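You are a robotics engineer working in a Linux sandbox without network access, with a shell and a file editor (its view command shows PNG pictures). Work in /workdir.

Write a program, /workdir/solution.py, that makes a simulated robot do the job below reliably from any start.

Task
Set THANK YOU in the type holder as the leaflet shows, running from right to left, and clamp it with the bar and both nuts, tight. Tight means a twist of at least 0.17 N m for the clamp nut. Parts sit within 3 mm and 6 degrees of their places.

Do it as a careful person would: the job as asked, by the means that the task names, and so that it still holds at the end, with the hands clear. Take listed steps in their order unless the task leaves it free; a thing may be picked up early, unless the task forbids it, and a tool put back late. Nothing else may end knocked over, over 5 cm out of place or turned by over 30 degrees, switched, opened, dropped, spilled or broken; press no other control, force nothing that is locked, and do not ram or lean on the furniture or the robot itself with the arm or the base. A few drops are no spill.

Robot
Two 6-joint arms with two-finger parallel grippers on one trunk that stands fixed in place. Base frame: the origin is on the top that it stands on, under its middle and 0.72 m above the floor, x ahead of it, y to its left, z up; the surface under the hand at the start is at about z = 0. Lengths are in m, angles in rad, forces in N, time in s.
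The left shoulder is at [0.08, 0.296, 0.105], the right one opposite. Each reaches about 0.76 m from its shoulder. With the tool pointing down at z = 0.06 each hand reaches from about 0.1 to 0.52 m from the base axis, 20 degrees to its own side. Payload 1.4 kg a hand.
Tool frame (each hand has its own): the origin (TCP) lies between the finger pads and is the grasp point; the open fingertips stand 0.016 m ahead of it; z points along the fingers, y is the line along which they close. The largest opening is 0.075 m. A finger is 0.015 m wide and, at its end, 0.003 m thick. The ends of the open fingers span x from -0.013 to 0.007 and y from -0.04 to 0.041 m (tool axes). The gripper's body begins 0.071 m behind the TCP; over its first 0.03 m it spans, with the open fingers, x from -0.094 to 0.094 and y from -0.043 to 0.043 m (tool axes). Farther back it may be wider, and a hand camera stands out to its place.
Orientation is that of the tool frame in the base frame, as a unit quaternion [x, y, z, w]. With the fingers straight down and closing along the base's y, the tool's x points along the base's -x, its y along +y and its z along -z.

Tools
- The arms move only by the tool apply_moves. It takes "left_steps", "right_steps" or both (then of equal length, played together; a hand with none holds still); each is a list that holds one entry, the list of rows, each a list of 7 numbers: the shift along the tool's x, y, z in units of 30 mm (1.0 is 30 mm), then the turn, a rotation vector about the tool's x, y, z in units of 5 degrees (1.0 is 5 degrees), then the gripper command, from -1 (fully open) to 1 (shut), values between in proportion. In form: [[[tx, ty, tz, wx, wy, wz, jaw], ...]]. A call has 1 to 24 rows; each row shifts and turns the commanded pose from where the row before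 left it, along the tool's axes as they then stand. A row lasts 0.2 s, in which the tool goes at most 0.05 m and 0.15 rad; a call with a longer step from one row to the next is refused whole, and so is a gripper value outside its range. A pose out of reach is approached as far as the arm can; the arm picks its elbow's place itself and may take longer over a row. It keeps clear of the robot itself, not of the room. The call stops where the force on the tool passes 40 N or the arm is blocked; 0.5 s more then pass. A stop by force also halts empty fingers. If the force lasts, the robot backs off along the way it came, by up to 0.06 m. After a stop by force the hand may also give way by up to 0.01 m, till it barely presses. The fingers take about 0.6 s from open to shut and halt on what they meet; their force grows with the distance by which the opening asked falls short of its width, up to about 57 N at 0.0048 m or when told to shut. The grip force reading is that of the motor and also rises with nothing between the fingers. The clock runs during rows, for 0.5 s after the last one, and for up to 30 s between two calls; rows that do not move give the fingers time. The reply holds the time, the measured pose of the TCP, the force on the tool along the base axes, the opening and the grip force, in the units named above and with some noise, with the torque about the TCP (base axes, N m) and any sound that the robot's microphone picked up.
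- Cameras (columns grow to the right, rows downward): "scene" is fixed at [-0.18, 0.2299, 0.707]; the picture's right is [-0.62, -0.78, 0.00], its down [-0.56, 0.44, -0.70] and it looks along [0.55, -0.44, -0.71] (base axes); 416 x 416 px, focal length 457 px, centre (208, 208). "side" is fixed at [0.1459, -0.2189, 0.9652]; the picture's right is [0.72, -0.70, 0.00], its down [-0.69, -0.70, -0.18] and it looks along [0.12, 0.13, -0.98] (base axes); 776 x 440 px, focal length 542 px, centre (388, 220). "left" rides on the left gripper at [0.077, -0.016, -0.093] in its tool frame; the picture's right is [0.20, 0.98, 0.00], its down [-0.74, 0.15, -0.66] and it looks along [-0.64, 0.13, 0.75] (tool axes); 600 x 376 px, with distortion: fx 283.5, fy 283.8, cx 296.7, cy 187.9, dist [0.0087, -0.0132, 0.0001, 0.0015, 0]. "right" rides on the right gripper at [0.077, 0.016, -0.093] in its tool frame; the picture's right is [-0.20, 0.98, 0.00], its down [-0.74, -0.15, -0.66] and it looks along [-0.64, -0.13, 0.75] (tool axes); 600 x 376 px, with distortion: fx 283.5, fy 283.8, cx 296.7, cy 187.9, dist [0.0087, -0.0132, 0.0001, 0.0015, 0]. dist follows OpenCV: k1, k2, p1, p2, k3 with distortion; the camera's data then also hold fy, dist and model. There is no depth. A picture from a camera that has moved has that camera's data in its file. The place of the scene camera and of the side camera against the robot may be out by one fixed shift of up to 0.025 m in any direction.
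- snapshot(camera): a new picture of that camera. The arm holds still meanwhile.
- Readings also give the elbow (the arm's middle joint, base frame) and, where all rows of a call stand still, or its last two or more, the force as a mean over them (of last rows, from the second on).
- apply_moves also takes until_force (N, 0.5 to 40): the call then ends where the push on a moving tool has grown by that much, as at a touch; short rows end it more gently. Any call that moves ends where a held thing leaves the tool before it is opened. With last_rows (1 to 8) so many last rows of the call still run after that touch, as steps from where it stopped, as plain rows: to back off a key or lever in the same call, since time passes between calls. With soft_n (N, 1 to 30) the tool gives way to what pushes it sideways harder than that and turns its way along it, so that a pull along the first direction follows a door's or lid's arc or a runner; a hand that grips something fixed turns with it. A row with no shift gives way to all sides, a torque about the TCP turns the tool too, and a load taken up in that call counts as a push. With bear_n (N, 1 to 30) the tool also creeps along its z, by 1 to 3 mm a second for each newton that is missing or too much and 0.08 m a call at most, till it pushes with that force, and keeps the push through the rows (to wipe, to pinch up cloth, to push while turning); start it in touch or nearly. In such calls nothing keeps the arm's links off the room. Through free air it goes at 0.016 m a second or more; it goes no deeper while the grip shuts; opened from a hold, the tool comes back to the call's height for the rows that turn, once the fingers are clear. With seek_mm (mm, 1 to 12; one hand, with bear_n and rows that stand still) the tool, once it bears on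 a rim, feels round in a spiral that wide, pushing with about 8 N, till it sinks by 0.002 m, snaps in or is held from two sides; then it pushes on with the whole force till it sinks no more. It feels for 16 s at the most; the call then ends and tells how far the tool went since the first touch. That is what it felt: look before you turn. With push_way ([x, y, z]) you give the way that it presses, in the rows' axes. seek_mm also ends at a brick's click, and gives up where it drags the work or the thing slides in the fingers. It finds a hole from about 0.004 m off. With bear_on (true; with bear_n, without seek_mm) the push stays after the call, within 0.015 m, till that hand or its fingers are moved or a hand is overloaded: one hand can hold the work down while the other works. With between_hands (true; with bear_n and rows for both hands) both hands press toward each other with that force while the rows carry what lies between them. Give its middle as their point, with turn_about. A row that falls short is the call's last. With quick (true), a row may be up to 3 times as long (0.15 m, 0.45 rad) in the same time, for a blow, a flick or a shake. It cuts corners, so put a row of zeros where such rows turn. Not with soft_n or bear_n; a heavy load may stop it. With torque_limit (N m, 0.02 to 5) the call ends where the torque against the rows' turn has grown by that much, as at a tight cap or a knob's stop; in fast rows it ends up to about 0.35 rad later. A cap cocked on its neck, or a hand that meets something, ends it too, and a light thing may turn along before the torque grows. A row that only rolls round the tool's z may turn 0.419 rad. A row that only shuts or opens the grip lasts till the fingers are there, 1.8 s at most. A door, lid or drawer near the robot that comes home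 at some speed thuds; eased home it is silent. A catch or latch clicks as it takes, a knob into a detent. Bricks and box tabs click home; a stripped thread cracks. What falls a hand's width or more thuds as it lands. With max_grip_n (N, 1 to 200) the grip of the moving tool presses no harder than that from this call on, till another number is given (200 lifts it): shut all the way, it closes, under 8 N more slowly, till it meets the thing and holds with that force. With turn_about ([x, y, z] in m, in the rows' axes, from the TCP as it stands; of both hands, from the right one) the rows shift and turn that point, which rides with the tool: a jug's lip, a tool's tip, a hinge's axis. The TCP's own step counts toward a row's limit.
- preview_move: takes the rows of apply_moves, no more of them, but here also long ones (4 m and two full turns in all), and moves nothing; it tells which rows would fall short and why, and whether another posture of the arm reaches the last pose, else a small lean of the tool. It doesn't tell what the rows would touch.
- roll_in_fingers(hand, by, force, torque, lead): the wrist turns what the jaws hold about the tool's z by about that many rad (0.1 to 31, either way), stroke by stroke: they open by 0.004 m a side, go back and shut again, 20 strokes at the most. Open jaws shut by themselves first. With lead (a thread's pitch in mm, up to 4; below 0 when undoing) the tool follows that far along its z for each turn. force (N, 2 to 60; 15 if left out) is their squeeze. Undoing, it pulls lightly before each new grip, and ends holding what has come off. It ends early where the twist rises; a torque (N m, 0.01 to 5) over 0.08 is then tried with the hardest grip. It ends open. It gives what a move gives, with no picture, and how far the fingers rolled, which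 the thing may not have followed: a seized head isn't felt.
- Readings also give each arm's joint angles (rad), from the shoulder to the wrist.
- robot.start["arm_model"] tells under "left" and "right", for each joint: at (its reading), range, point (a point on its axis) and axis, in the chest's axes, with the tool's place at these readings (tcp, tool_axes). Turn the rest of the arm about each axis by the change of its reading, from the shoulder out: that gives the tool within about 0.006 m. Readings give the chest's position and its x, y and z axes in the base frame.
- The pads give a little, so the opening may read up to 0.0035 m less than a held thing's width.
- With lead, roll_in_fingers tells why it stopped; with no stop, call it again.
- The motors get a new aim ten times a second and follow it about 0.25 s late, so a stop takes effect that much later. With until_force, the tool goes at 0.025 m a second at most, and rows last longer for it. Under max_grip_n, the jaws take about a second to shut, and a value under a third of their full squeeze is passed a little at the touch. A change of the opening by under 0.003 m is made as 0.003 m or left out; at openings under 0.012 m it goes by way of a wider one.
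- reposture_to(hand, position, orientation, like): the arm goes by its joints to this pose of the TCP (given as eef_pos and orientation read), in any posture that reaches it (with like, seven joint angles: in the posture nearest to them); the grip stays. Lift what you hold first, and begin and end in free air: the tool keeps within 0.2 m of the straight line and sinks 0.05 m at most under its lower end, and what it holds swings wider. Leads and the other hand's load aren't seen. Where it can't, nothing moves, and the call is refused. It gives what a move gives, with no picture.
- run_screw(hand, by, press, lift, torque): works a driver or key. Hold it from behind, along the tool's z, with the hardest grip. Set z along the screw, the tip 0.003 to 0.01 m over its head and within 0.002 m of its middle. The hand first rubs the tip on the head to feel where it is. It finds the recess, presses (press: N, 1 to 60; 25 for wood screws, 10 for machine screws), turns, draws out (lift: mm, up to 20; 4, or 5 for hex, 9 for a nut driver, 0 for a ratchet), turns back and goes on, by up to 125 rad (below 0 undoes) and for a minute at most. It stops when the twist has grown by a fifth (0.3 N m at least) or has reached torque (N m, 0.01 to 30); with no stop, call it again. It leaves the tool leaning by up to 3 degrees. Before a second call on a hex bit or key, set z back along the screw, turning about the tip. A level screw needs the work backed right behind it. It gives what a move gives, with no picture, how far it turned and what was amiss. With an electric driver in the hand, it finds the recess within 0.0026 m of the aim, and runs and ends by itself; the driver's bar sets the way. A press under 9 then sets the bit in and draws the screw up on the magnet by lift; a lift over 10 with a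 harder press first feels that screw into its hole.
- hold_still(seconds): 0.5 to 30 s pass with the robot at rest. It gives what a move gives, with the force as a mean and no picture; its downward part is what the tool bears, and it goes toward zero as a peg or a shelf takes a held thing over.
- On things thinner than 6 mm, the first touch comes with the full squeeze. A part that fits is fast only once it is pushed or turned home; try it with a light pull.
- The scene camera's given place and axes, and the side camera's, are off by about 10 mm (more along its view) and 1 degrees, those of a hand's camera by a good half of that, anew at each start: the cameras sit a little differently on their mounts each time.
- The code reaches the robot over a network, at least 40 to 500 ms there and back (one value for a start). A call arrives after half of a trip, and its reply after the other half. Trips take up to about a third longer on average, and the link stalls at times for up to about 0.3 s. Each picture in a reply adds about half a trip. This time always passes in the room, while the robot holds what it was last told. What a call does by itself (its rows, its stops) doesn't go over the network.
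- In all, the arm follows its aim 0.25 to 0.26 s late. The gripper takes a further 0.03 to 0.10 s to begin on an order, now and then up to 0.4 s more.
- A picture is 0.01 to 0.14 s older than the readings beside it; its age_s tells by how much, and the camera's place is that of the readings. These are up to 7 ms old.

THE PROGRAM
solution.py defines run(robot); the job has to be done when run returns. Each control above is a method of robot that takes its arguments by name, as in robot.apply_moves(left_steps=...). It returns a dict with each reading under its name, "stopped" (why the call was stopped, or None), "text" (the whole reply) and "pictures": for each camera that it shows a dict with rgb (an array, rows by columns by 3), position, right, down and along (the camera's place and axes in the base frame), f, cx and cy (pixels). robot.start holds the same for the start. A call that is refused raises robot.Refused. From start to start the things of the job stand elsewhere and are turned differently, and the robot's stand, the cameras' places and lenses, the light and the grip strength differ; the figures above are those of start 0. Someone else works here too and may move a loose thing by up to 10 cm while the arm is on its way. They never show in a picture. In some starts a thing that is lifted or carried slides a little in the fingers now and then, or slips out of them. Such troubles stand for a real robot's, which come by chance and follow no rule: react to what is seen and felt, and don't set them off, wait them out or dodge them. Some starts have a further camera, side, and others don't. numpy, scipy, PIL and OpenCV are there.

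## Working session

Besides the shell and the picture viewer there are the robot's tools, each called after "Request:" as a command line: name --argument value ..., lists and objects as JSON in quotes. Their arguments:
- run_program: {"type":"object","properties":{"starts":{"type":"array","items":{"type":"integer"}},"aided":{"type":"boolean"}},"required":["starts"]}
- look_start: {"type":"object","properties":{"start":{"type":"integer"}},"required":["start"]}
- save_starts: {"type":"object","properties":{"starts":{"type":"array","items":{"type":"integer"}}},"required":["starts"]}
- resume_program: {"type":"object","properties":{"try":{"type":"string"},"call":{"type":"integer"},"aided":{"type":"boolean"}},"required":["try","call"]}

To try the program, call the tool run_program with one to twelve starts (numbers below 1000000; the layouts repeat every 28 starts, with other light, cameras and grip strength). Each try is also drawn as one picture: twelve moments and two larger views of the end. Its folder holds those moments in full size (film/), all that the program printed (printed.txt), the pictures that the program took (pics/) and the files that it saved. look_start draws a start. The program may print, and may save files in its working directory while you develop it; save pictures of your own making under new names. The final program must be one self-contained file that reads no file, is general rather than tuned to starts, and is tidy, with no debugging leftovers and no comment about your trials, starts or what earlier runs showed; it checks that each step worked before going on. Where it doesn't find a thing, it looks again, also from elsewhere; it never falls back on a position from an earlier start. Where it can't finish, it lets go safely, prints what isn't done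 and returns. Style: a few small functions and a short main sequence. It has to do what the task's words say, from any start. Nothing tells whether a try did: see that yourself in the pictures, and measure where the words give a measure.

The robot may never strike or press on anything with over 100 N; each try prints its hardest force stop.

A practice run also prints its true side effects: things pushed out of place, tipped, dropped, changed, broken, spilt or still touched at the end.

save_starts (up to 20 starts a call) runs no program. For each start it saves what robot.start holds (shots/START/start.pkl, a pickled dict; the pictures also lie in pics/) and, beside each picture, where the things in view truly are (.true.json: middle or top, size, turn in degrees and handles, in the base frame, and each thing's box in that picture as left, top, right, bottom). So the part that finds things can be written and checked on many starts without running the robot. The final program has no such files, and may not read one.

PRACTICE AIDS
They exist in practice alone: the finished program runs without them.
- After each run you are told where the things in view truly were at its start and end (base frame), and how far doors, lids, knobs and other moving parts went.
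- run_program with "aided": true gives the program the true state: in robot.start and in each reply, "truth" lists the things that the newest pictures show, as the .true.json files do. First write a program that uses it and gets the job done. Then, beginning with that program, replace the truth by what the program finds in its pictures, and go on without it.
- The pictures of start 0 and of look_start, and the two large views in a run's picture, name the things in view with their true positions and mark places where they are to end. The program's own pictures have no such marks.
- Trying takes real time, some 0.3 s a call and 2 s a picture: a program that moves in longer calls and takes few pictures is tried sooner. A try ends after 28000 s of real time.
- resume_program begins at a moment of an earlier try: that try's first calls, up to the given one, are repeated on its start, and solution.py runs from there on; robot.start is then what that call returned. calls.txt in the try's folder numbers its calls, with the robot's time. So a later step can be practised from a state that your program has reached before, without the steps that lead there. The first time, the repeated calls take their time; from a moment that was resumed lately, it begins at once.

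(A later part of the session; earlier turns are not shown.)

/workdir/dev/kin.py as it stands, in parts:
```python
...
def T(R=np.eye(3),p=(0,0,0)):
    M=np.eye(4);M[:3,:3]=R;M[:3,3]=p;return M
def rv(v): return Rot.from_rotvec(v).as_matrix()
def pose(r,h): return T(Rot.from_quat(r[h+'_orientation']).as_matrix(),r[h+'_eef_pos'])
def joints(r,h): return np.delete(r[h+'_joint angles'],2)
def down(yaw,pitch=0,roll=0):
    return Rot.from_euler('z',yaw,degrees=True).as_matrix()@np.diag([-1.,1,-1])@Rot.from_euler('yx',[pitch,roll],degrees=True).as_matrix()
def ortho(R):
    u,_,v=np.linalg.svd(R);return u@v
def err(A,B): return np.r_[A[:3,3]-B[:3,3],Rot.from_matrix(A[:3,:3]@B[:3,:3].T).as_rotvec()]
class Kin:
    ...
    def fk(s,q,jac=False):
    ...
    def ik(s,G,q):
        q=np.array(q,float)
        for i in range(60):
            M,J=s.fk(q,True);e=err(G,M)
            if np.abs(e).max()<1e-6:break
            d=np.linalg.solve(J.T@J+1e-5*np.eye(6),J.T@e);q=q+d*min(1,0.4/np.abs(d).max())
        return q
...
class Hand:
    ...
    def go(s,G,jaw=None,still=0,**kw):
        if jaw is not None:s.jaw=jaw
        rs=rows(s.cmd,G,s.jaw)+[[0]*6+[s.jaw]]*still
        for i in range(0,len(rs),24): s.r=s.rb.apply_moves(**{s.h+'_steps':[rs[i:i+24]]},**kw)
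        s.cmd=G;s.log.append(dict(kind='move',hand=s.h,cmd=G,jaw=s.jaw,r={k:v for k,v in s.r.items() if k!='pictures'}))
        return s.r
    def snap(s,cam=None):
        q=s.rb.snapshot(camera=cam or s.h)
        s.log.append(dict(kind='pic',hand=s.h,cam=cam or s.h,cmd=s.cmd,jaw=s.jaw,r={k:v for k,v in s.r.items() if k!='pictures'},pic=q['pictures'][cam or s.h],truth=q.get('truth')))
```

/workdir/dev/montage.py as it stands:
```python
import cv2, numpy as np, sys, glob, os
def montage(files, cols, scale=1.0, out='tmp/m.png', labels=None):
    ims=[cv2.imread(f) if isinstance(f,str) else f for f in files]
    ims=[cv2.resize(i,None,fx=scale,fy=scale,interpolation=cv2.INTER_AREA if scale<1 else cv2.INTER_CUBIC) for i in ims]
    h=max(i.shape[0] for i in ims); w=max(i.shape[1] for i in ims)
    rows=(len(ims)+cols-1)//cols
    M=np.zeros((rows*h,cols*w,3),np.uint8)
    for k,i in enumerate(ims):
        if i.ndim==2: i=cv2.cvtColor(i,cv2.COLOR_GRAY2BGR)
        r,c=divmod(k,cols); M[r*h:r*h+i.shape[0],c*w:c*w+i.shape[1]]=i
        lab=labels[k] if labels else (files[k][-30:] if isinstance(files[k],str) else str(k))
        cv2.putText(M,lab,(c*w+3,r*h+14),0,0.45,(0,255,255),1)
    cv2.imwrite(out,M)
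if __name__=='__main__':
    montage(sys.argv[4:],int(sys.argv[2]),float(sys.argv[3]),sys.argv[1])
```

View /workdir/tmp/m.png

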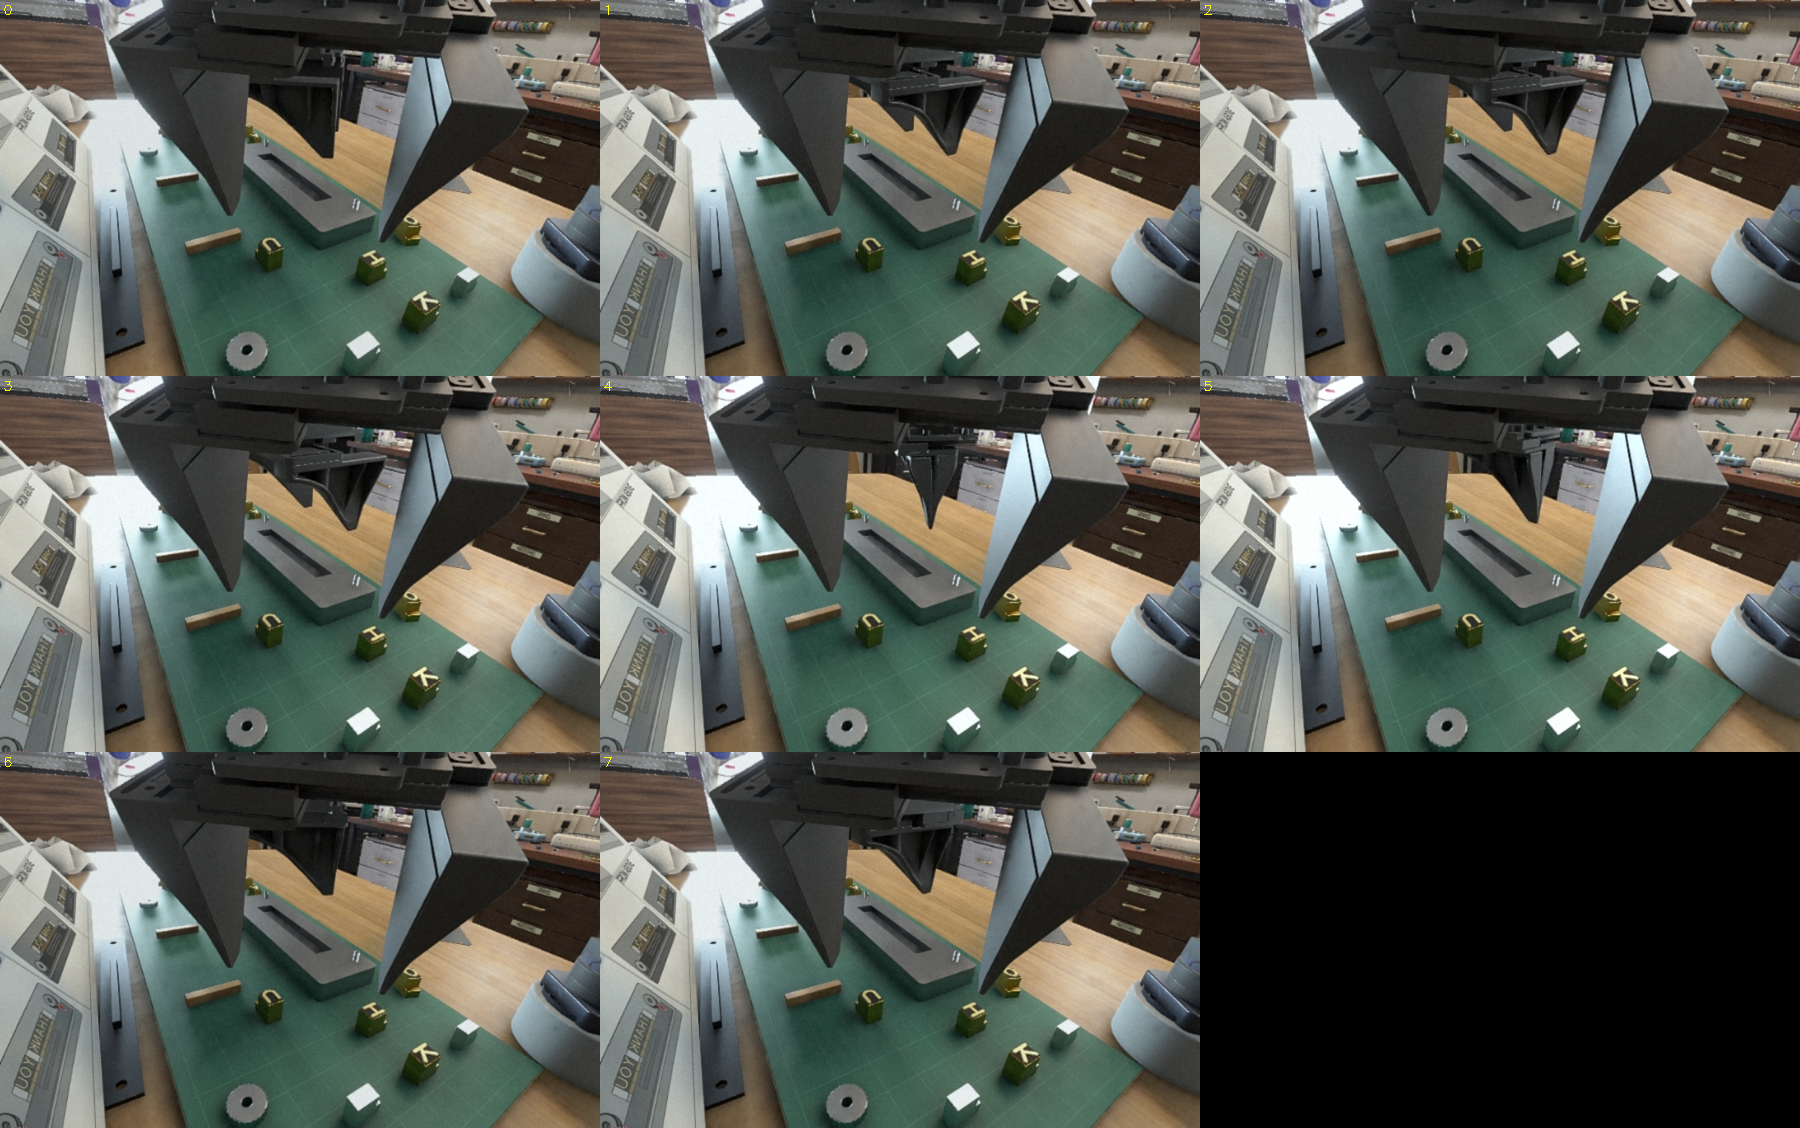

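```bash
cd /workdir; cat > dev/vis.py <<'E'
import numpy as np, cv2, pickle
from kin import *
class Pic:
    def __init__(s,d):
        s.rgb=d['rgb'];s.img=d['rgb'].astype(np.float32)
        s.read=T(ortho(np.c_[d['right'],d['down'],d['along']]),d['position']);s.pose=s.read.copy()
        s.f=np.array([d['f'],d.get('fy',d['f'])]);s.c=np.array([d['cx'],d['cy']]);s.dist=np.array(d.get('dist',np.zeros(5)),float)
        s.model=d.get('model')
    def px(s,C):
        x,y=C[...,0]/C[...,2],C[...,1]/C[...,2];r=np.minimum(x*x+y*y,2.2);k1,k2,p1,p2,k3=s.dist
        g=1+r*(k1+r*(k2+r*k3))
        return np.stack([x*g+2*p1*x*y+p2*(r+2*x*x),y*g+p1*(r+2*y*y)+2*p2*x*y],-1)*s.f+s.c-OFF
    def cam(s,P,pose=None):
        M=s.pose if pose is None else pose
        return (P-M[:3,3])@M[:3,:3]
    def proj(s,P,pose=None): return s.px(s.cam(P,pose))
    def rays(s,uv):
        K=np.array([[s.f[0],0,s.c[0]-OFF],[0,s.f[1],s.c[1]-OFF],[0,0,1]])
        n=cv2.undistortPoints(np.array(uv,float).reshape(-1,1,2),K,s.dist)[:,0]
        return np.c_[n,np.ones(len(n))]@s.pose[:3,:3].T
    def onplane(s,uv,z):
        d=s.rays(uv);o=s.pose[:3,3];return o+d*((z-o[2])/d[:,2])[:,None]
    def at(s,uv,img=None):
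        uv=np.asarray(uv,np.float32);sh=uv.shape[:-1];m=uv.reshape(-1,sh[-1],2)
        o=cv2.remap(s.img if img is None else img,m,None,cv2.INTER_LINEAR,borderMode=cv2.BORDER_REPLICATE)
        return o.reshape(sh+o.shape[2:])
OFF=0.5
def ap(M,P): return np.asarray(P)@M[:3,:3].T+M[:3,3]
def rz(a): return rv([0,0,a])
def rect(x0,x1,y0,y1,z): 
    c=np.array([[x0,y0,z],[x1,y0,z],[x1,y1,z],[x0,y1,z]]);return [(c[i],c[(i+1)%4]) for i in range(4)]
def draw(pic,segs,scale=1,col=(0,0,255),im=None,M=np.eye(4)):
    if im is None: im=cv2.resize(pic.rgb[...,::-1].copy(),None,fx=scale,fy=scale,interpolation=cv2.INTER_CUBIC)
    for a,b in segs:
        P=ap(M,np.linspace(a,b,30));C=pic.cam(P);ok=(C[:,2]>0.02)&(np.abs(C[:,:2]).max(1)<1.3*C[:,2])
        if ok.sum()<2: continue
        u=(pic.px(C[ok])+0.5)*scale-0.5
        cv2.polylines(im,[(u*16).astype(np.int32)],False,col,1,cv2.LINE_AA,4)
    return im
def ortho_view(pic,z,x0,x1,y0,y1,res,M=np.eye(4)):
    X,Y=np.meshgrid(np.arange(x0,x1,res),np.arange(y1,y0,-res))
    C=pic.cam(ap(M,np.stack([X,Y,X*0+z],-1)));u=pic.px(C);u[(C[...,2]<0.02)|(np.abs(C[...,:2]).max(-1)>1.3*C[...,2])]=-9
    return cv2.remap(pic.rgb,u.astype(np.float32),None,cv2.INTER_CUBIC)
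E
cat > solution.py <<'E'
import sys,pickle
sys.path.insert(0,'/workdir/dev')
from kin import *
def run(robot):
    log=[dict(kind='start',r=robot.start)]
    R=Hand(robot,'right',log);L=Hand(robot,'left',log)
    H=[t for t in robot.start['truth'] if t['name']=='type holder'][0]
    W=T(rv([0,0,np.radians(H['yaw'])]),[*H['centre'][:2],0])
    L.go(T(down(0),[0.2,0.36,0.13]))
    rng=np.random.default_rng(1)
    n=0
    q=joints(R.r,'right')
    while n<60:
        p=np.array([rng.uniform(-0.2,0.24),rng.uniform(-0.08,0.10),rng.uniform(0.075,0.15)])
        G=W@T(down(rng.uniform(-30,200),rng.uniform(-10,30) if n%2 else 0,rng.uniform(-15,15) if n%2 else 0),p)
        if np.abs(err(G,R.cmd)[3:]).max()>1.3 or np.linalg.norm(err(G,R.cmd)[:3])>0.2: continue
        q1=R.k.ik(G,q)
        if np.abs(err(G,R.k.fk(q1))).max()>1e-4 or (q1<R.k.range[:,0]+0.1).any() or (q1>R.k.range[:,1]-0.06).any() or q1[2]<0.4: continue
        q=q1;n+=1
        R.go(G,still=3);R.snap()
        if 'reach' in R.r['text']: print(R.r['text']);break
    pickle.dump(log,open('log.pkl','wb'))
E
python3 - <<'E'
import pickle,glob
for s in range(0,28):
    try: d=pickle.load(open(f'/workdir/shots/{s}/start.pkl','rb'))
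    except: continue
    p=d['pictures'];r=p['right'];c=p['scene']
    print(s,r['rgb'].shape[:2],r['f'],r.get('fy'),r['cx'],r['cy'],r.get('dist'),r.get('model'),'|',c['rgb'].shape[:2],c['f'],c['position'],c['along'].round(2),c.get('dist'),d['left_eef_pos'][:2],d['right_eef_pos'][:2])
E
```

```text
0 (376, 600) 283.5 283.8 296.7 187.9 [ 0.0087 -0.0132  0.0001  0.0015  0.    ] radial | (416, 416) 457.0 [-0.18    0.2299  0.707 ] [ 0.55 -0.44 -0.71] None [0.2982, 0.2426] [0.3966, -0.2938]
1 (376, 600) 283.5 283.8 296.7 187.9 [ 0.0087 -0.0132  0.0001  0.0015  0.    ] radial | (416, 416) 571.5 [0.7411 0.5247 1.1383] [-0.34 -0.52 -0.79] None [0.293, 0.3725] [0.3987, -0.294]
2 (376, 600) 283.5 283.8 296.7 187.9 [ 0.0087 -0.0132  0.0001  0.0015  0.    ] radial | (416, 416) 571.5 [-0.1677  0.4541  0.6978] [ 0.47 -0.67 -0.57] None [0.3973, 0.2938] [0.3975, -0.2928]
3 (376, 600) 283.5 283.8 296.7 187.9 [ 0.0087 -0.0132  0.0001  0.0015  0.    ] radial | (416, 416) 520.7 [-0.1227  0.2142  0.8804] [ 0.42 -0.36 -0.83] None [0.2929, 0.3742] [0.3982, -0.2931]
4 (376, 600) 283.5 283.8 296.7 187.9 [ 0.0087 -0.0132  0.0001  0.0015  0.    ] radial | (416, 416) 428.4 [-0.2658  0.254   0.6017] [ 0.66 -0.48 -0.57] None [0.2982, 0.2429] [0.3981, -0.2935]
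5 (376, 600) 283.5 283.8 296.7 187.9 [ 0.0087 -0.0132  0.0001  0.0015  0.    ] radial | (416, 416) 497.7 [-0.2939 -0.0669  0.7424] [ 0.69 -0.01 -0.72] None [0.2985, 0.2423] [0.3962, -0.2948]
6 (376, 600) 283.5 283.8 296.7 187.9 [ 0.0087 -0.0132  0.0001  0.0015  0.    ] radial | (416, 416) 571.5 [-0.3157 -0.1203  0.733 ] [ 0.71 -0.1  -0.7 ] None [0.3968, 0.2932] [0.3981, -0.2942]
7 (376, 600) 283.5 283.8 296.7 187.9 [ 0.0087 -0.0132  0.0001  0.0015  0.    ] radial | (416, 416) 509.0 [-0.1335  0.1211  0.8371] [ 0.5  -0.27 -0.82] None [0.3063, 0.2936] [0.3986, -0.2937]
8 (376, 600) 283.5 283.8 296.7 187.9 [ 0.0087 -0.0132  0.0001  0.0015  0.    ] radial | (416, 416) 458.1 [-0.1109  0.2107  0.7706] [ 0.46 -0.39 -0.8 ] None [0.2992, 0.2417] [0.3972, -0.2934]
9 (376, 600) 283.5 283.8 296.7 187.9 [ 0.0087 -0.0132  0.0001  0.0015  0.    ] radial | (416, 416) 517.2 [-0.1816  0.0922  0.7839] [ 0.61 -0.09 -0.79] None [0.3978, 0.2925] [0.3977, -0.2937]
10 (376, 600) 283.5 283.8 296.7 187.9 [ 0.0087 -0.0132  0.0001  0.0015  0.    ] radial | (416, 416) 571.5 [-0.3943  0.1182  1.0941] [ 0.59 -0.18 -0.79] None [0.2992, 0.243] [0.3977, -0.2933]
12 (376, 600) 283.5 283.8 296.7 187.9 [ 0.0087 -0.0132  0.0001  0.0015  0.    ] radial | (416, 416) 483.5 [-0.1358  0.1274  0.7991] [ 0.51 -0.28 -0.81] None [0.2985, 0.2422] [0.3994, -0.2934]
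13 (376, 600) 283.5 283.8 296.7 187.9 [ 0.0087 -0.0132  0.0001  0.0015  0.    ] radial | (416, 416) 569.7 [ 0.889  -0.3425  0.8408] [-0.59  0.19 -0.78] None [0.4011, 0.3025] [0.3966, -0.2937]
14 (376, 600) 283.5 283.8 296.7 187.9 [ 0.0087 -0.0132  0.0001  0.0015  0.    ] radial | (416, 416) 548.4 [0.1679 0.4733 0.8444] [ 0.11 -0.61 -0.78] None [0.2928, 0.373] [0.3988, -0.2925]
15 (376, 600) 283.5 283.8 296.7 187.9 [ 0.0087 -0.0132  0.0001  0.0015  0.    ] radial | (416, 416) 507.3 [-0.1687  0.2624  0.7695] [ 0.41 -0.53 -0.75] None [0.3966, 0.2936] [0.3978, -0.2923]
16 (376, 600) 283.5 283.8 296.7 187.9 [ 0.0087 -0.0132  0.0001  0.0015  0.    ] radial | (416, 416) 447.2 [-0.1585  0.0601  0.8125] [ 0.57 -0.17 -0.8 ] None [0.2977, 0.2425] [0.3982, -0.2934]
17 (376, 600) 283.5 283.8 296.7 187.9 [ 0.0087 -0.0132  0.0001  0.0015  0.    ] radial | (416, 416) 570.3 [0.8295 0.2744 0.7728] [-0.58 -0.43 -0.69] None [0.2928, 0.3737] [0.3972, -0.2938]
18 (376, 600) 283.5 283.8 296.7 187.9 [ 0.0087 -0.0132  0.0001  0.0015  0.    ] radial | (416, 416) 467.8 [-0.2562 -0.0982  0.7334] [ 0.67  0.04 -0.75] None [0.2988, 0.2421] [0.3977, -0.2933]
19 (376, 600) 283.5 283.8 296.7 187.9 [ 0.0087 -0.0132  0.0001  0.0015  0.    ] radial | (416, 416) 571.5 [-0.3578 -0.1387  0.6608] [ 0.76  0.04 -0.64] None [0.2992, 0.2421] [0.3982, -0.2929]
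20 (376, 600) 283.5 283.8 296.7 187.9 [ 0.0087 -0.0132  0.0001  0.0015  0.    ] radial | (416, 416) 497.5 [-0.257  -0.1285  0.7558] [ 0.65  0.08 -0.75] None [0.2996, 0.2421] [0.3976, -0.2937]
21 (376, 600) 283.5 283.8 296.7 187.9 [ 0.0087 -0.0132  0.0001  0.0015  0.    ] radial | (416, 416) 514.6 [-0.1784 -0.1376  0.823 ] [ 0.54  0.09 -0.84] None [0.2983, 0.2424] [0.3975, -0.2932]
22 (376, 600) 283.5 283.8 296.7 187.9 [ 0.0087 -0.0132  0.0001  0.0015  0.    ] radial | (416, 416) 440.5 [-0.1144  0.0734  0.829 ] [ 0.5  -0.19 -0.85] None [0.2985, 0.2426] [0.3982, -0.2937]
23 (376, 600) 283.5 283.8 296.7 187.9 [ 0.0087 -0.0132  0.0001  0.0015  0.    ] radial | (416, 416) 544.5 [-0.3293  0.1757  0.7185] [ 0.69 -0.32 -0.65] None [0.2931, 0.3733] [0.3983, -0.2927]
24 (376, 600) 283.5 283.8 296.7 187.9 [ 0.0087 -0.0132  0.0001  0.0015  0.    ] radial | (416, 416) 571.5 [-0.1571  0.1054  0.7883] [ 0.59 -0.17 -0.79] None [0.2985, 0.2432] [0.3991, -0.294]
25 (376, 600) 283.5 283.8 296.7 187.9 [ 0.0087 -0.0132  0.0001  0.0015  0.    ] radial | (416, 416) 552.1 [-0.4441  0.1433  0.5988] [ 0.81 -0.28 -0.51] None [0.2894, 0.3728] [0.3986, -0.2937]
26 (376, 600) 283.5 283.8 296.7 187.9 [ 0.0087 -0.0132  0.0001  0.0015  0.    ] radial | (416, 416) 434.3 [-0.2385  0.2246  0.6546] [ 0.67 -0.37 -0.65] None [0.2988, 0.2428] [0.3978, -0.2925]
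27 (376, 600) 283.5 283.8 296.7 187.9 [ 0.0087 -0.0132  0.0001  0.0015  0.    ] radial | (416, 416) 484.8 [ 0.1386 -0.4353  0.9968] [ 0.15  0.33 -0.93] None [0.3971, 0.293] [0.397, -0.2933]
```

Request:
run_program --starts '[0,17]' --aided true

```text
start 0: the program ran to its end; ended at 163 s after 121 calls; force stops 0; side effects: none; picture: runs/007_start0/film.png
truly, at the start (base frame, m): type holder middle [0.311, -0.113, 0.025], turned -45.0 degrees; blank spacer middle [0.129, -0.066, 0.01], turned 129.0 degrees; letter t type middle [0.514, -0.285, 0.02], turned 172.0 degrees; letter h type middle [0.203, 0.019, 0.02], turned -45.0 degrees; letter a type middle [0.401, -0.263, 0.02], turned -45.0 degrees; letter n type middle [0.448, -0.158, 0.02], turned 125.0 degrees; letter k type middle [0.168, 0.055, 0.02], turned -45.0 degrees; blank spacer middle [0.27, 0.184, 0.014], turned -31.0 degrees; letter y type middle [0.457, -0.342, 0.02], turned 84.0 degrees; letter o type middle [0.161, -0.023, 0.02], turned -45.0 degrees; letter u type middle [0.272, 0.033, 0.02], turned 112.0 degrees; blank spacer middle [0.499, -0.237, 0.018], turned 169.0 degrees; clamp bar middle [0.449, -0.06, 0.024], turned 143.0 degrees; clamp nut middle [0.279, 0.112, 0.012], turned -45.0 degrees; clamp nut middle [0.502, -0.117, 0.012], turned 48.0 degrees; foil type project board middle [0.343, -0.081, 0.009], turned -45.0 degrees
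truly, at the end (base frame, m): type holder middle [0.311, -0.113, 0.025], turned -45.0 degrees; blank spacer middle [0.129, -0.066, 0.01], turned 129.0 degrees; letter t type middle [0.514, -0.285, 0.02], turned 172.0 degrees; letter h type middle [0.203, 0.019, 0.02], turned -45.0 degrees; letter a type middle [0.401, -0.263, 0.02], turned -45.0 degrees; letter n type middle [0.448, -0.158, 0.02], turned 125.0 degrees; letter k type middle [0.168, 0.055, 0.02], turned -45.0 degrees; blank spacer middle [0.27, 0.184, 0.014], turned -31.0 degrees; letter y type middle [0.457, -0.342, 0.02], turned 84.0 degrees; letter o type middle [0.161, -0.023, 0.02], turned -45.0 degrees; letter u type middle [0.272, 0.033, 0.02], turned 112.0 degrees; blank spacer middle [0.499, -0.237, 0.018], turned 169.0 degrees; clamp bar middle [0.449, -0.06, 0.024], turned 143.0 degrees; clamp nut middle [0.279, 0.112, 0.012], turned -45.0 degrees; clamp nut middle [0.502, -0.117, 0.012], turned 48.0 degrees; foil type project board middle [0.343, -0.081, 0.009], turned -45.0 degrees

start 17: the program ran to its end; ended at 169 s after 121 calls; force stops 0; side effects: none; picture: runs/007_start17/film.png
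truly, at the start (base frame, m): type holder middle [0.295, -0.095, 0.025], turned -45.0 degrees; blank spacer middle [0.109, 0.03, 0.018], turned -45.0 degrees; letter t type middle [0.573, -0.242, 0.012], turned 97.0 degrees; letter h type middle [0.187, 0.037, 0.02], turned -45.0 degrees; letter a type middle [0.389, -0.226, 0.02], turned 52.0 degrees; letter n type middle [0.48, -0.197, 0.02], turned -25.0 degrees; letter k type middle [0.152, 0.073, 0.02], turned -45.0 degrees; blank spacer middle [0.194, 0.115, 0.018], turned -45.0 degrees; letter y type middle [0.421, -0.28, 0.02], turned -45.0 degrees; letter o type middle [0.148, -0.031, 0.02], turned -155.0 degrees; letter u type middle [0.276, 0.047, 0.02], turned 47.0 degrees; blank spacer middle [0.54, -0.203, 0.018], turned -112.0 degrees; clamp bar middle [0.418, 0.057, 0.006], turned -47.0 degrees; clamp nut middle [0.263, 0.131, 0.012], turned -45.0 degrees; clamp nut middle [0.521, -0.126, 0.012], turned -45.0 degrees; foil type project board middle [0.327, -0.063, 0.009], turned -45.0 degrees
truly, at the end (base frame, m): type holder middle [0.295, -0.095, 0.025], turned -45.0 degrees; blank spacer middle [0.109, 0.03, 0.018], turned -45.0 degrees; letter t type middle [0.573, -0.242, 0.012], turned 97.0 degrees; letter h type middle [0.187, 0.037, 0.02], turned -45.0 degrees; letter a type middle [0.459, -0.169, 0.02], turned 49.0 degrees; letter n type middle [0.48, -0.197, 0.02], turned -25.0 degrees; letter k type middle [0.152, 0.073, 0.02], turned -45.0 degrees; blank spacer middle [0.194, 0.115, 0.018], turned -45.0 degrees; letter y type middle [0.421, -0.28, 0.02], turned -45.0 degrees; letter o type middle [0.148, -0.031, 0.02], turned -155.0 degrees; letter u type middle [0.276, 0.047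, 0.02], turned 47.0 degrees; blank spacer middle [0.54, -0.203, 0.018], turned -112.0 degrees; clamp bar middle [0.418, 0.057, 0.006], turned -47.0 degrees; clamp nut middle [0.263, 0.131, 0.012], turned -45.0 degrees; clamp nut middle [0.521, -0.126, 0.012], turned -45.0 degrees; foil type project board middle [0.327, -0.063, 0.009], turned -45.0 degrees
```

```bash
cd /workdir; cat > dev/t1.py <<'E'
import sys;sys.path.insert(0,'/workdir/dev')
from vis import *
from montage import montage
ims=[]
for run in ('007_start0','007_start17'):
    L=pickle.load(open(f'/workdir/runs/{run}/log.pkl','rb'))
    H=[t for t in L[0]['r']['truth'] if t['name']=='type holder'][0]
    W=T(rz(np.radians(H['yaw'])),[*H['centre'][:2],0])
    P=[Pic(e['pic']) for e in L if e['kind']=='pic']
    segs=rect(-.122,.122,-.038,.038,.028)+rect(-.27,.27,-.08,.17,.008)+rect(-.075,.075,-.012,.012,.028)
    ims+=[draw(p,segs,M=W) for p in P[3::10]]
montage(ims,3,0.85,'/workdir/tmp/m.png')
E
python3 dev/t1.py
```

```text
(no output)
```

View /workdir/tmp/m.png

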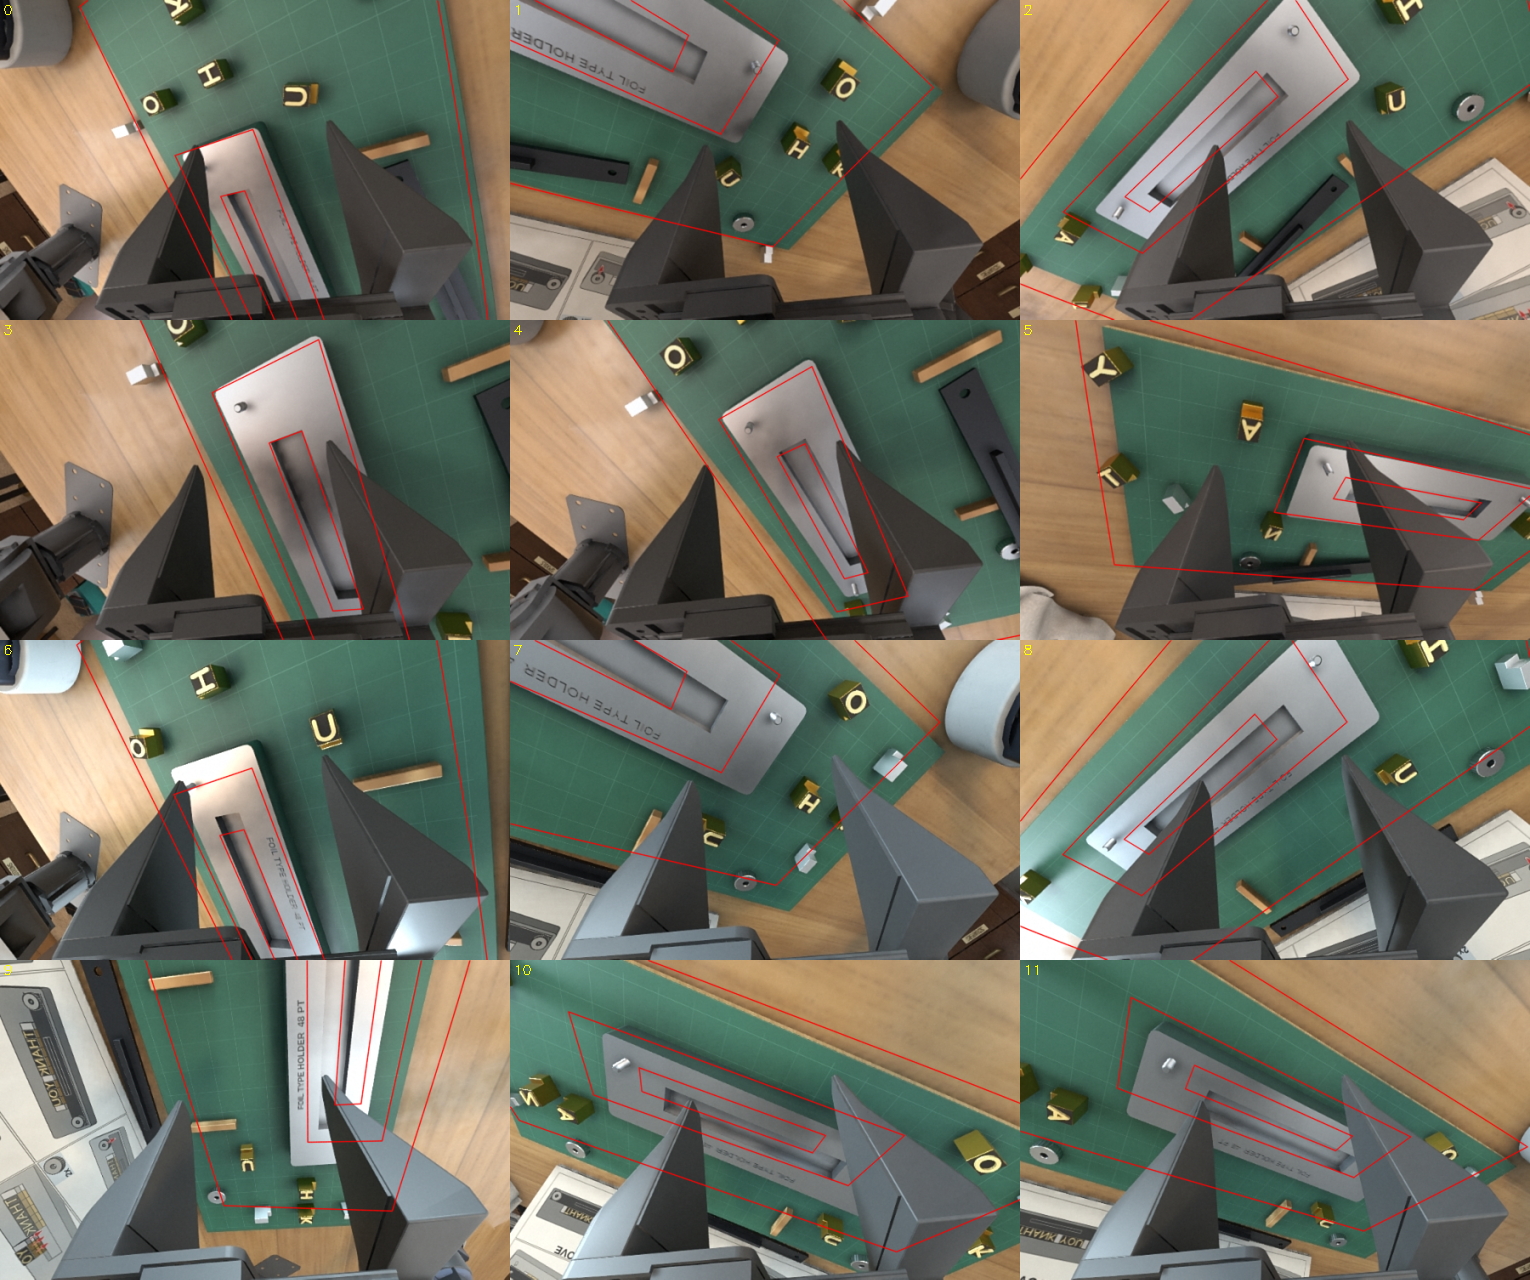

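```bash
cd /workdir; cat >> dev/vis.py <<'E'

def sample(segs,step):
    P=[];D=[]
    for a,b in segs:
        a,b=np.array(a,float),np.array(b,float);l=np.linalg.norm(b-a);n=max(1,int(round(l/step)))
        P.append(a+(b-a)*((np.arange(n)+.5)/n)[:,None]);D.append(np.tile((b-a)/l,(n,1)))
    return np.vstack(P),np.vstack(D)
def skew(v):
    z=v[...,0]*0;return np.stack([np.stack([z,-v[...,2],v[...,1]],-1),np.stack([v[...,2],z,-v[...,0]],-1),np.stack([-v[...,1],v[...,0],z],-1)],-2)
def normals(pic,P,D):
    u=pic.proj(P);t=pic.proj(P+D*1e-4)-u;t/=np.linalg.norm(t,axis=-1,keepdims=True)+1e-12
    return u,np.stack([-t[...,1],t[...,0]],-1),t
def grad3(pic,P,n):
    u=pic.proj(P)
    return np.stack([((pic.proj(P+e*1e-5)-u)*n).sum(-1)/1e-5 for e in np.eye(3)],-1)
def inview(pic,P,m=3):
    C=pic.cam(P);u=pic.px(C);h,w=pic.rgb.shape[:2]
    ok=(C[:,2]>0.03)&(np.abs(C[:,:2]).max(1)<1.3*C[:,2])&(u[:,0]>m)&(u[:,0]<w-1-m)&(u[:,1]>m)&(u[:,1]<h-1-m)
    if getattr(pic,'mask',None) is not None: ok&=pic.at(u,pic.mask)==0
    return ok
def profile(pic,u,n,t,r,img=None,step=0.5,spread=(-2,-1,0,1,2)):
    d=np.arange(-r,r+step/2,step)
    return d,sum(pic.at(u[:,None]+d[None,:,None]*n[:,None]+k*t[:,None],img) for k in spread)/len(spread)
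def move(M,x,c):
    R=rv(x[3:]);return T(R,c-R@c+x[:3])@M
E
cat > dev/t2.py <<'E'
import sys;sys.path.insert(0,'/workdir/dev')
from vis import *
from montage import montage
from scipy.ndimage import gaussian_filter1d as gf
MASK=np.zeros((376,600),np.uint8)
cv2.fillPoly(MASK,[np.array([[205,150],[245,150],[265,310],[400,320],[372,120],[400,120],[590,280],[520,376],[55,376]])],1)
def green(p):
    i=cv2.GaussianBlur(p.img,(0,0),1.0);return (i[...,1]-i[...,0])/(i[...,1]+i[...,0]+20)
def fit(p,P,D,kind,r,sig,prior):
    ok=inview(p,P);P,D,kind=P[ok],D[ok],kind[ok]
    u,n,t=normals(p,P,D)
    d,pr=profile(p,u,n,t,r+4);_,g=profile(p,u,n,t,r+4,p.g);_,m=profile(p,u,n,t,r+4,p.mask.astype(np.float32),spread=(0,))
    lg=np.log(pr+15)
    step=np.linalg.norm(gf(lg,1.5,1,order=1),axis=2)*2
    R=np.where((kind==0)[:,None],np.clip(gf(g,2,1,order=1)*-2/0.06,0,None),np.where((kind==2)[:,None],np.clip(-gf(lg.mean(2),2,1,order=2)*4/0.015,0,None),step/0.15))
    R[m>0]=0
    pk=np.zeros_like(R,bool);pk[:,8:-8]=(R[:,8:-8]>R[:,7:-9])&(R[:,8:-8]>=R[:,9:-7])&(R[:,8:-8]>0.3)
    i,j=np.nonzero(pk);a,b,c=R[i,j-1],R[i,j],R[i,j+1];dd=d[j]+0.25*(a-c)/(a-2*b+c);s=np.minimum(b,1)
    G=grad3(p,P,n);c0=p.pose[:3,3];J=-np.c_[G,np.cross(P-c0,G)]
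    x=np.zeros(6);x0=err(p.pose,p.prior)
    for sg in sig:
        e=dd-(J@x)[i];w=s*np.exp(-e*e/2/sg**2);w=w/(np.bincount(i,w,len(P))+0.2)[i]/sg**2
        x=np.linalg.solve((J[i].T*w)@J[i]+np.diag(prior**-2.),J[i].T@(w*dd)-x0/prior**2)
    p.pose=move(p.pose,x,c0)
    e=dd-(J@x)[i];good=np.abs(e)<1.0
    p.match=(np.nonzero(ok)[0][i[good]],u[i[good]]+n[i[good]]*dd[good,None],n[i[good]])
    return [(int(good[kind[i]==k].sum()),int((kind==k).sum())) for k in range(3)]
def load(run):
    L=pickle.load(open(f'/workdir/runs/{run}/log.pkl','rb'))
    H=[t for t in L[0]['r']['truth'] if t['name']=='type holder'][0]
    W=T(rz(np.radians(H['yaw'])),[*H['centre'][:2],0]);Wi=np.linalg.inv(W)
    P=[]
    for e in L:
        if e['kind']=='pic':
            p=Pic(e['pic']);p.e=e;p.mask=MASK;p.g=green(p);p.pose=Wi@p.read;p.prior=p.pose.copy();P.append(p)
    return L,W,P
PR=np.r_[[.01]*3,[.06]*3]
if __name__=='__main__':
    ims=[];out={}
    B=sample(rect(-.27,.27,-.08,.17,.008),.005);Hh=sample(rect(-.122,.122,-.038,.038,.028)+rect(-.075,.075,-.012,.012,.028),.004)
    for run in ('007_start0','007_start17'):
        L,W,P=load(run)
        for k,p in enumerate(P):
            fit(p,*B,np.zeros(len(B[0])),45,np.geomspace(25,3,12),PR)
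            A=[np.r_[a,b] for a,b in zip(B,Hh)];kind=np.r_[np.zeros(len(B[0])),np.ones(len(Hh[0]))]
            fit(p,*A,kind,16,np.geomspace(8,1.5,12),PR)
            s=fit(p,*A,kind,5,np.geomspace(3,1,6),PR)
        out[run]=[p.pose for p in P]
        segs=rect(-.122,.122,-.038,.038,.028)+rect(-.27,.27,-.08,.17,.008)+rect(-.075,.075,-.012,.012,.028)
        ims+=[draw(p,segs) for p in P[3::20]]
        if run=='007_start0':
            for nm,z,box,res in (('a',.008,(-.28,.28,-.09,.18),.0004),('b',.028,(-.13,.13,-.045,.045),.0002)):
                S=[]
                for p in P:
                    p2=Pic(p.e['pic']);p2.pose=p.pose;p2.rgb=np.where(MASK[...,None]>0,0,p.rgb).astype(np.uint8)
                    o=ortho_view(p2,z,*box,res).astype(np.float32);o[o.min(2)<4]=np.nan;S.append(o)
                S=np.nanmedian(np.array(S[::2]),0);cv2.imwrite(f'/workdir/tmp/{nm}.png',np.nan_to_num(S)[...,::-1])
    pickle.dump(out,open('/workdir/tmp/poses0.pkl','wb'))
    montage(ims,3,0.7,'/workdir/tmp/m.png')
    a,b,m=[cv2.imread(f'/workdir/tmp/{n}.png') for n in 'abm']
    cv2.imwrite('/workdir/tmp/a.png',np.vstack([cv2.copyMakeBorder(i,0,0,0,a.shape[1]-i.shape[1],0) for i in (a,b,m)]))
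E
time python3 dev/t2.py
```

```text
[ WARN:0@17.567] global loadsave.cpp:1063 imwrite_ Unsupported depth image for selected encoder is fallbacked to CV_8U.

real	0m28.236s
user	0m24.739s
sys	0m3.964s
```

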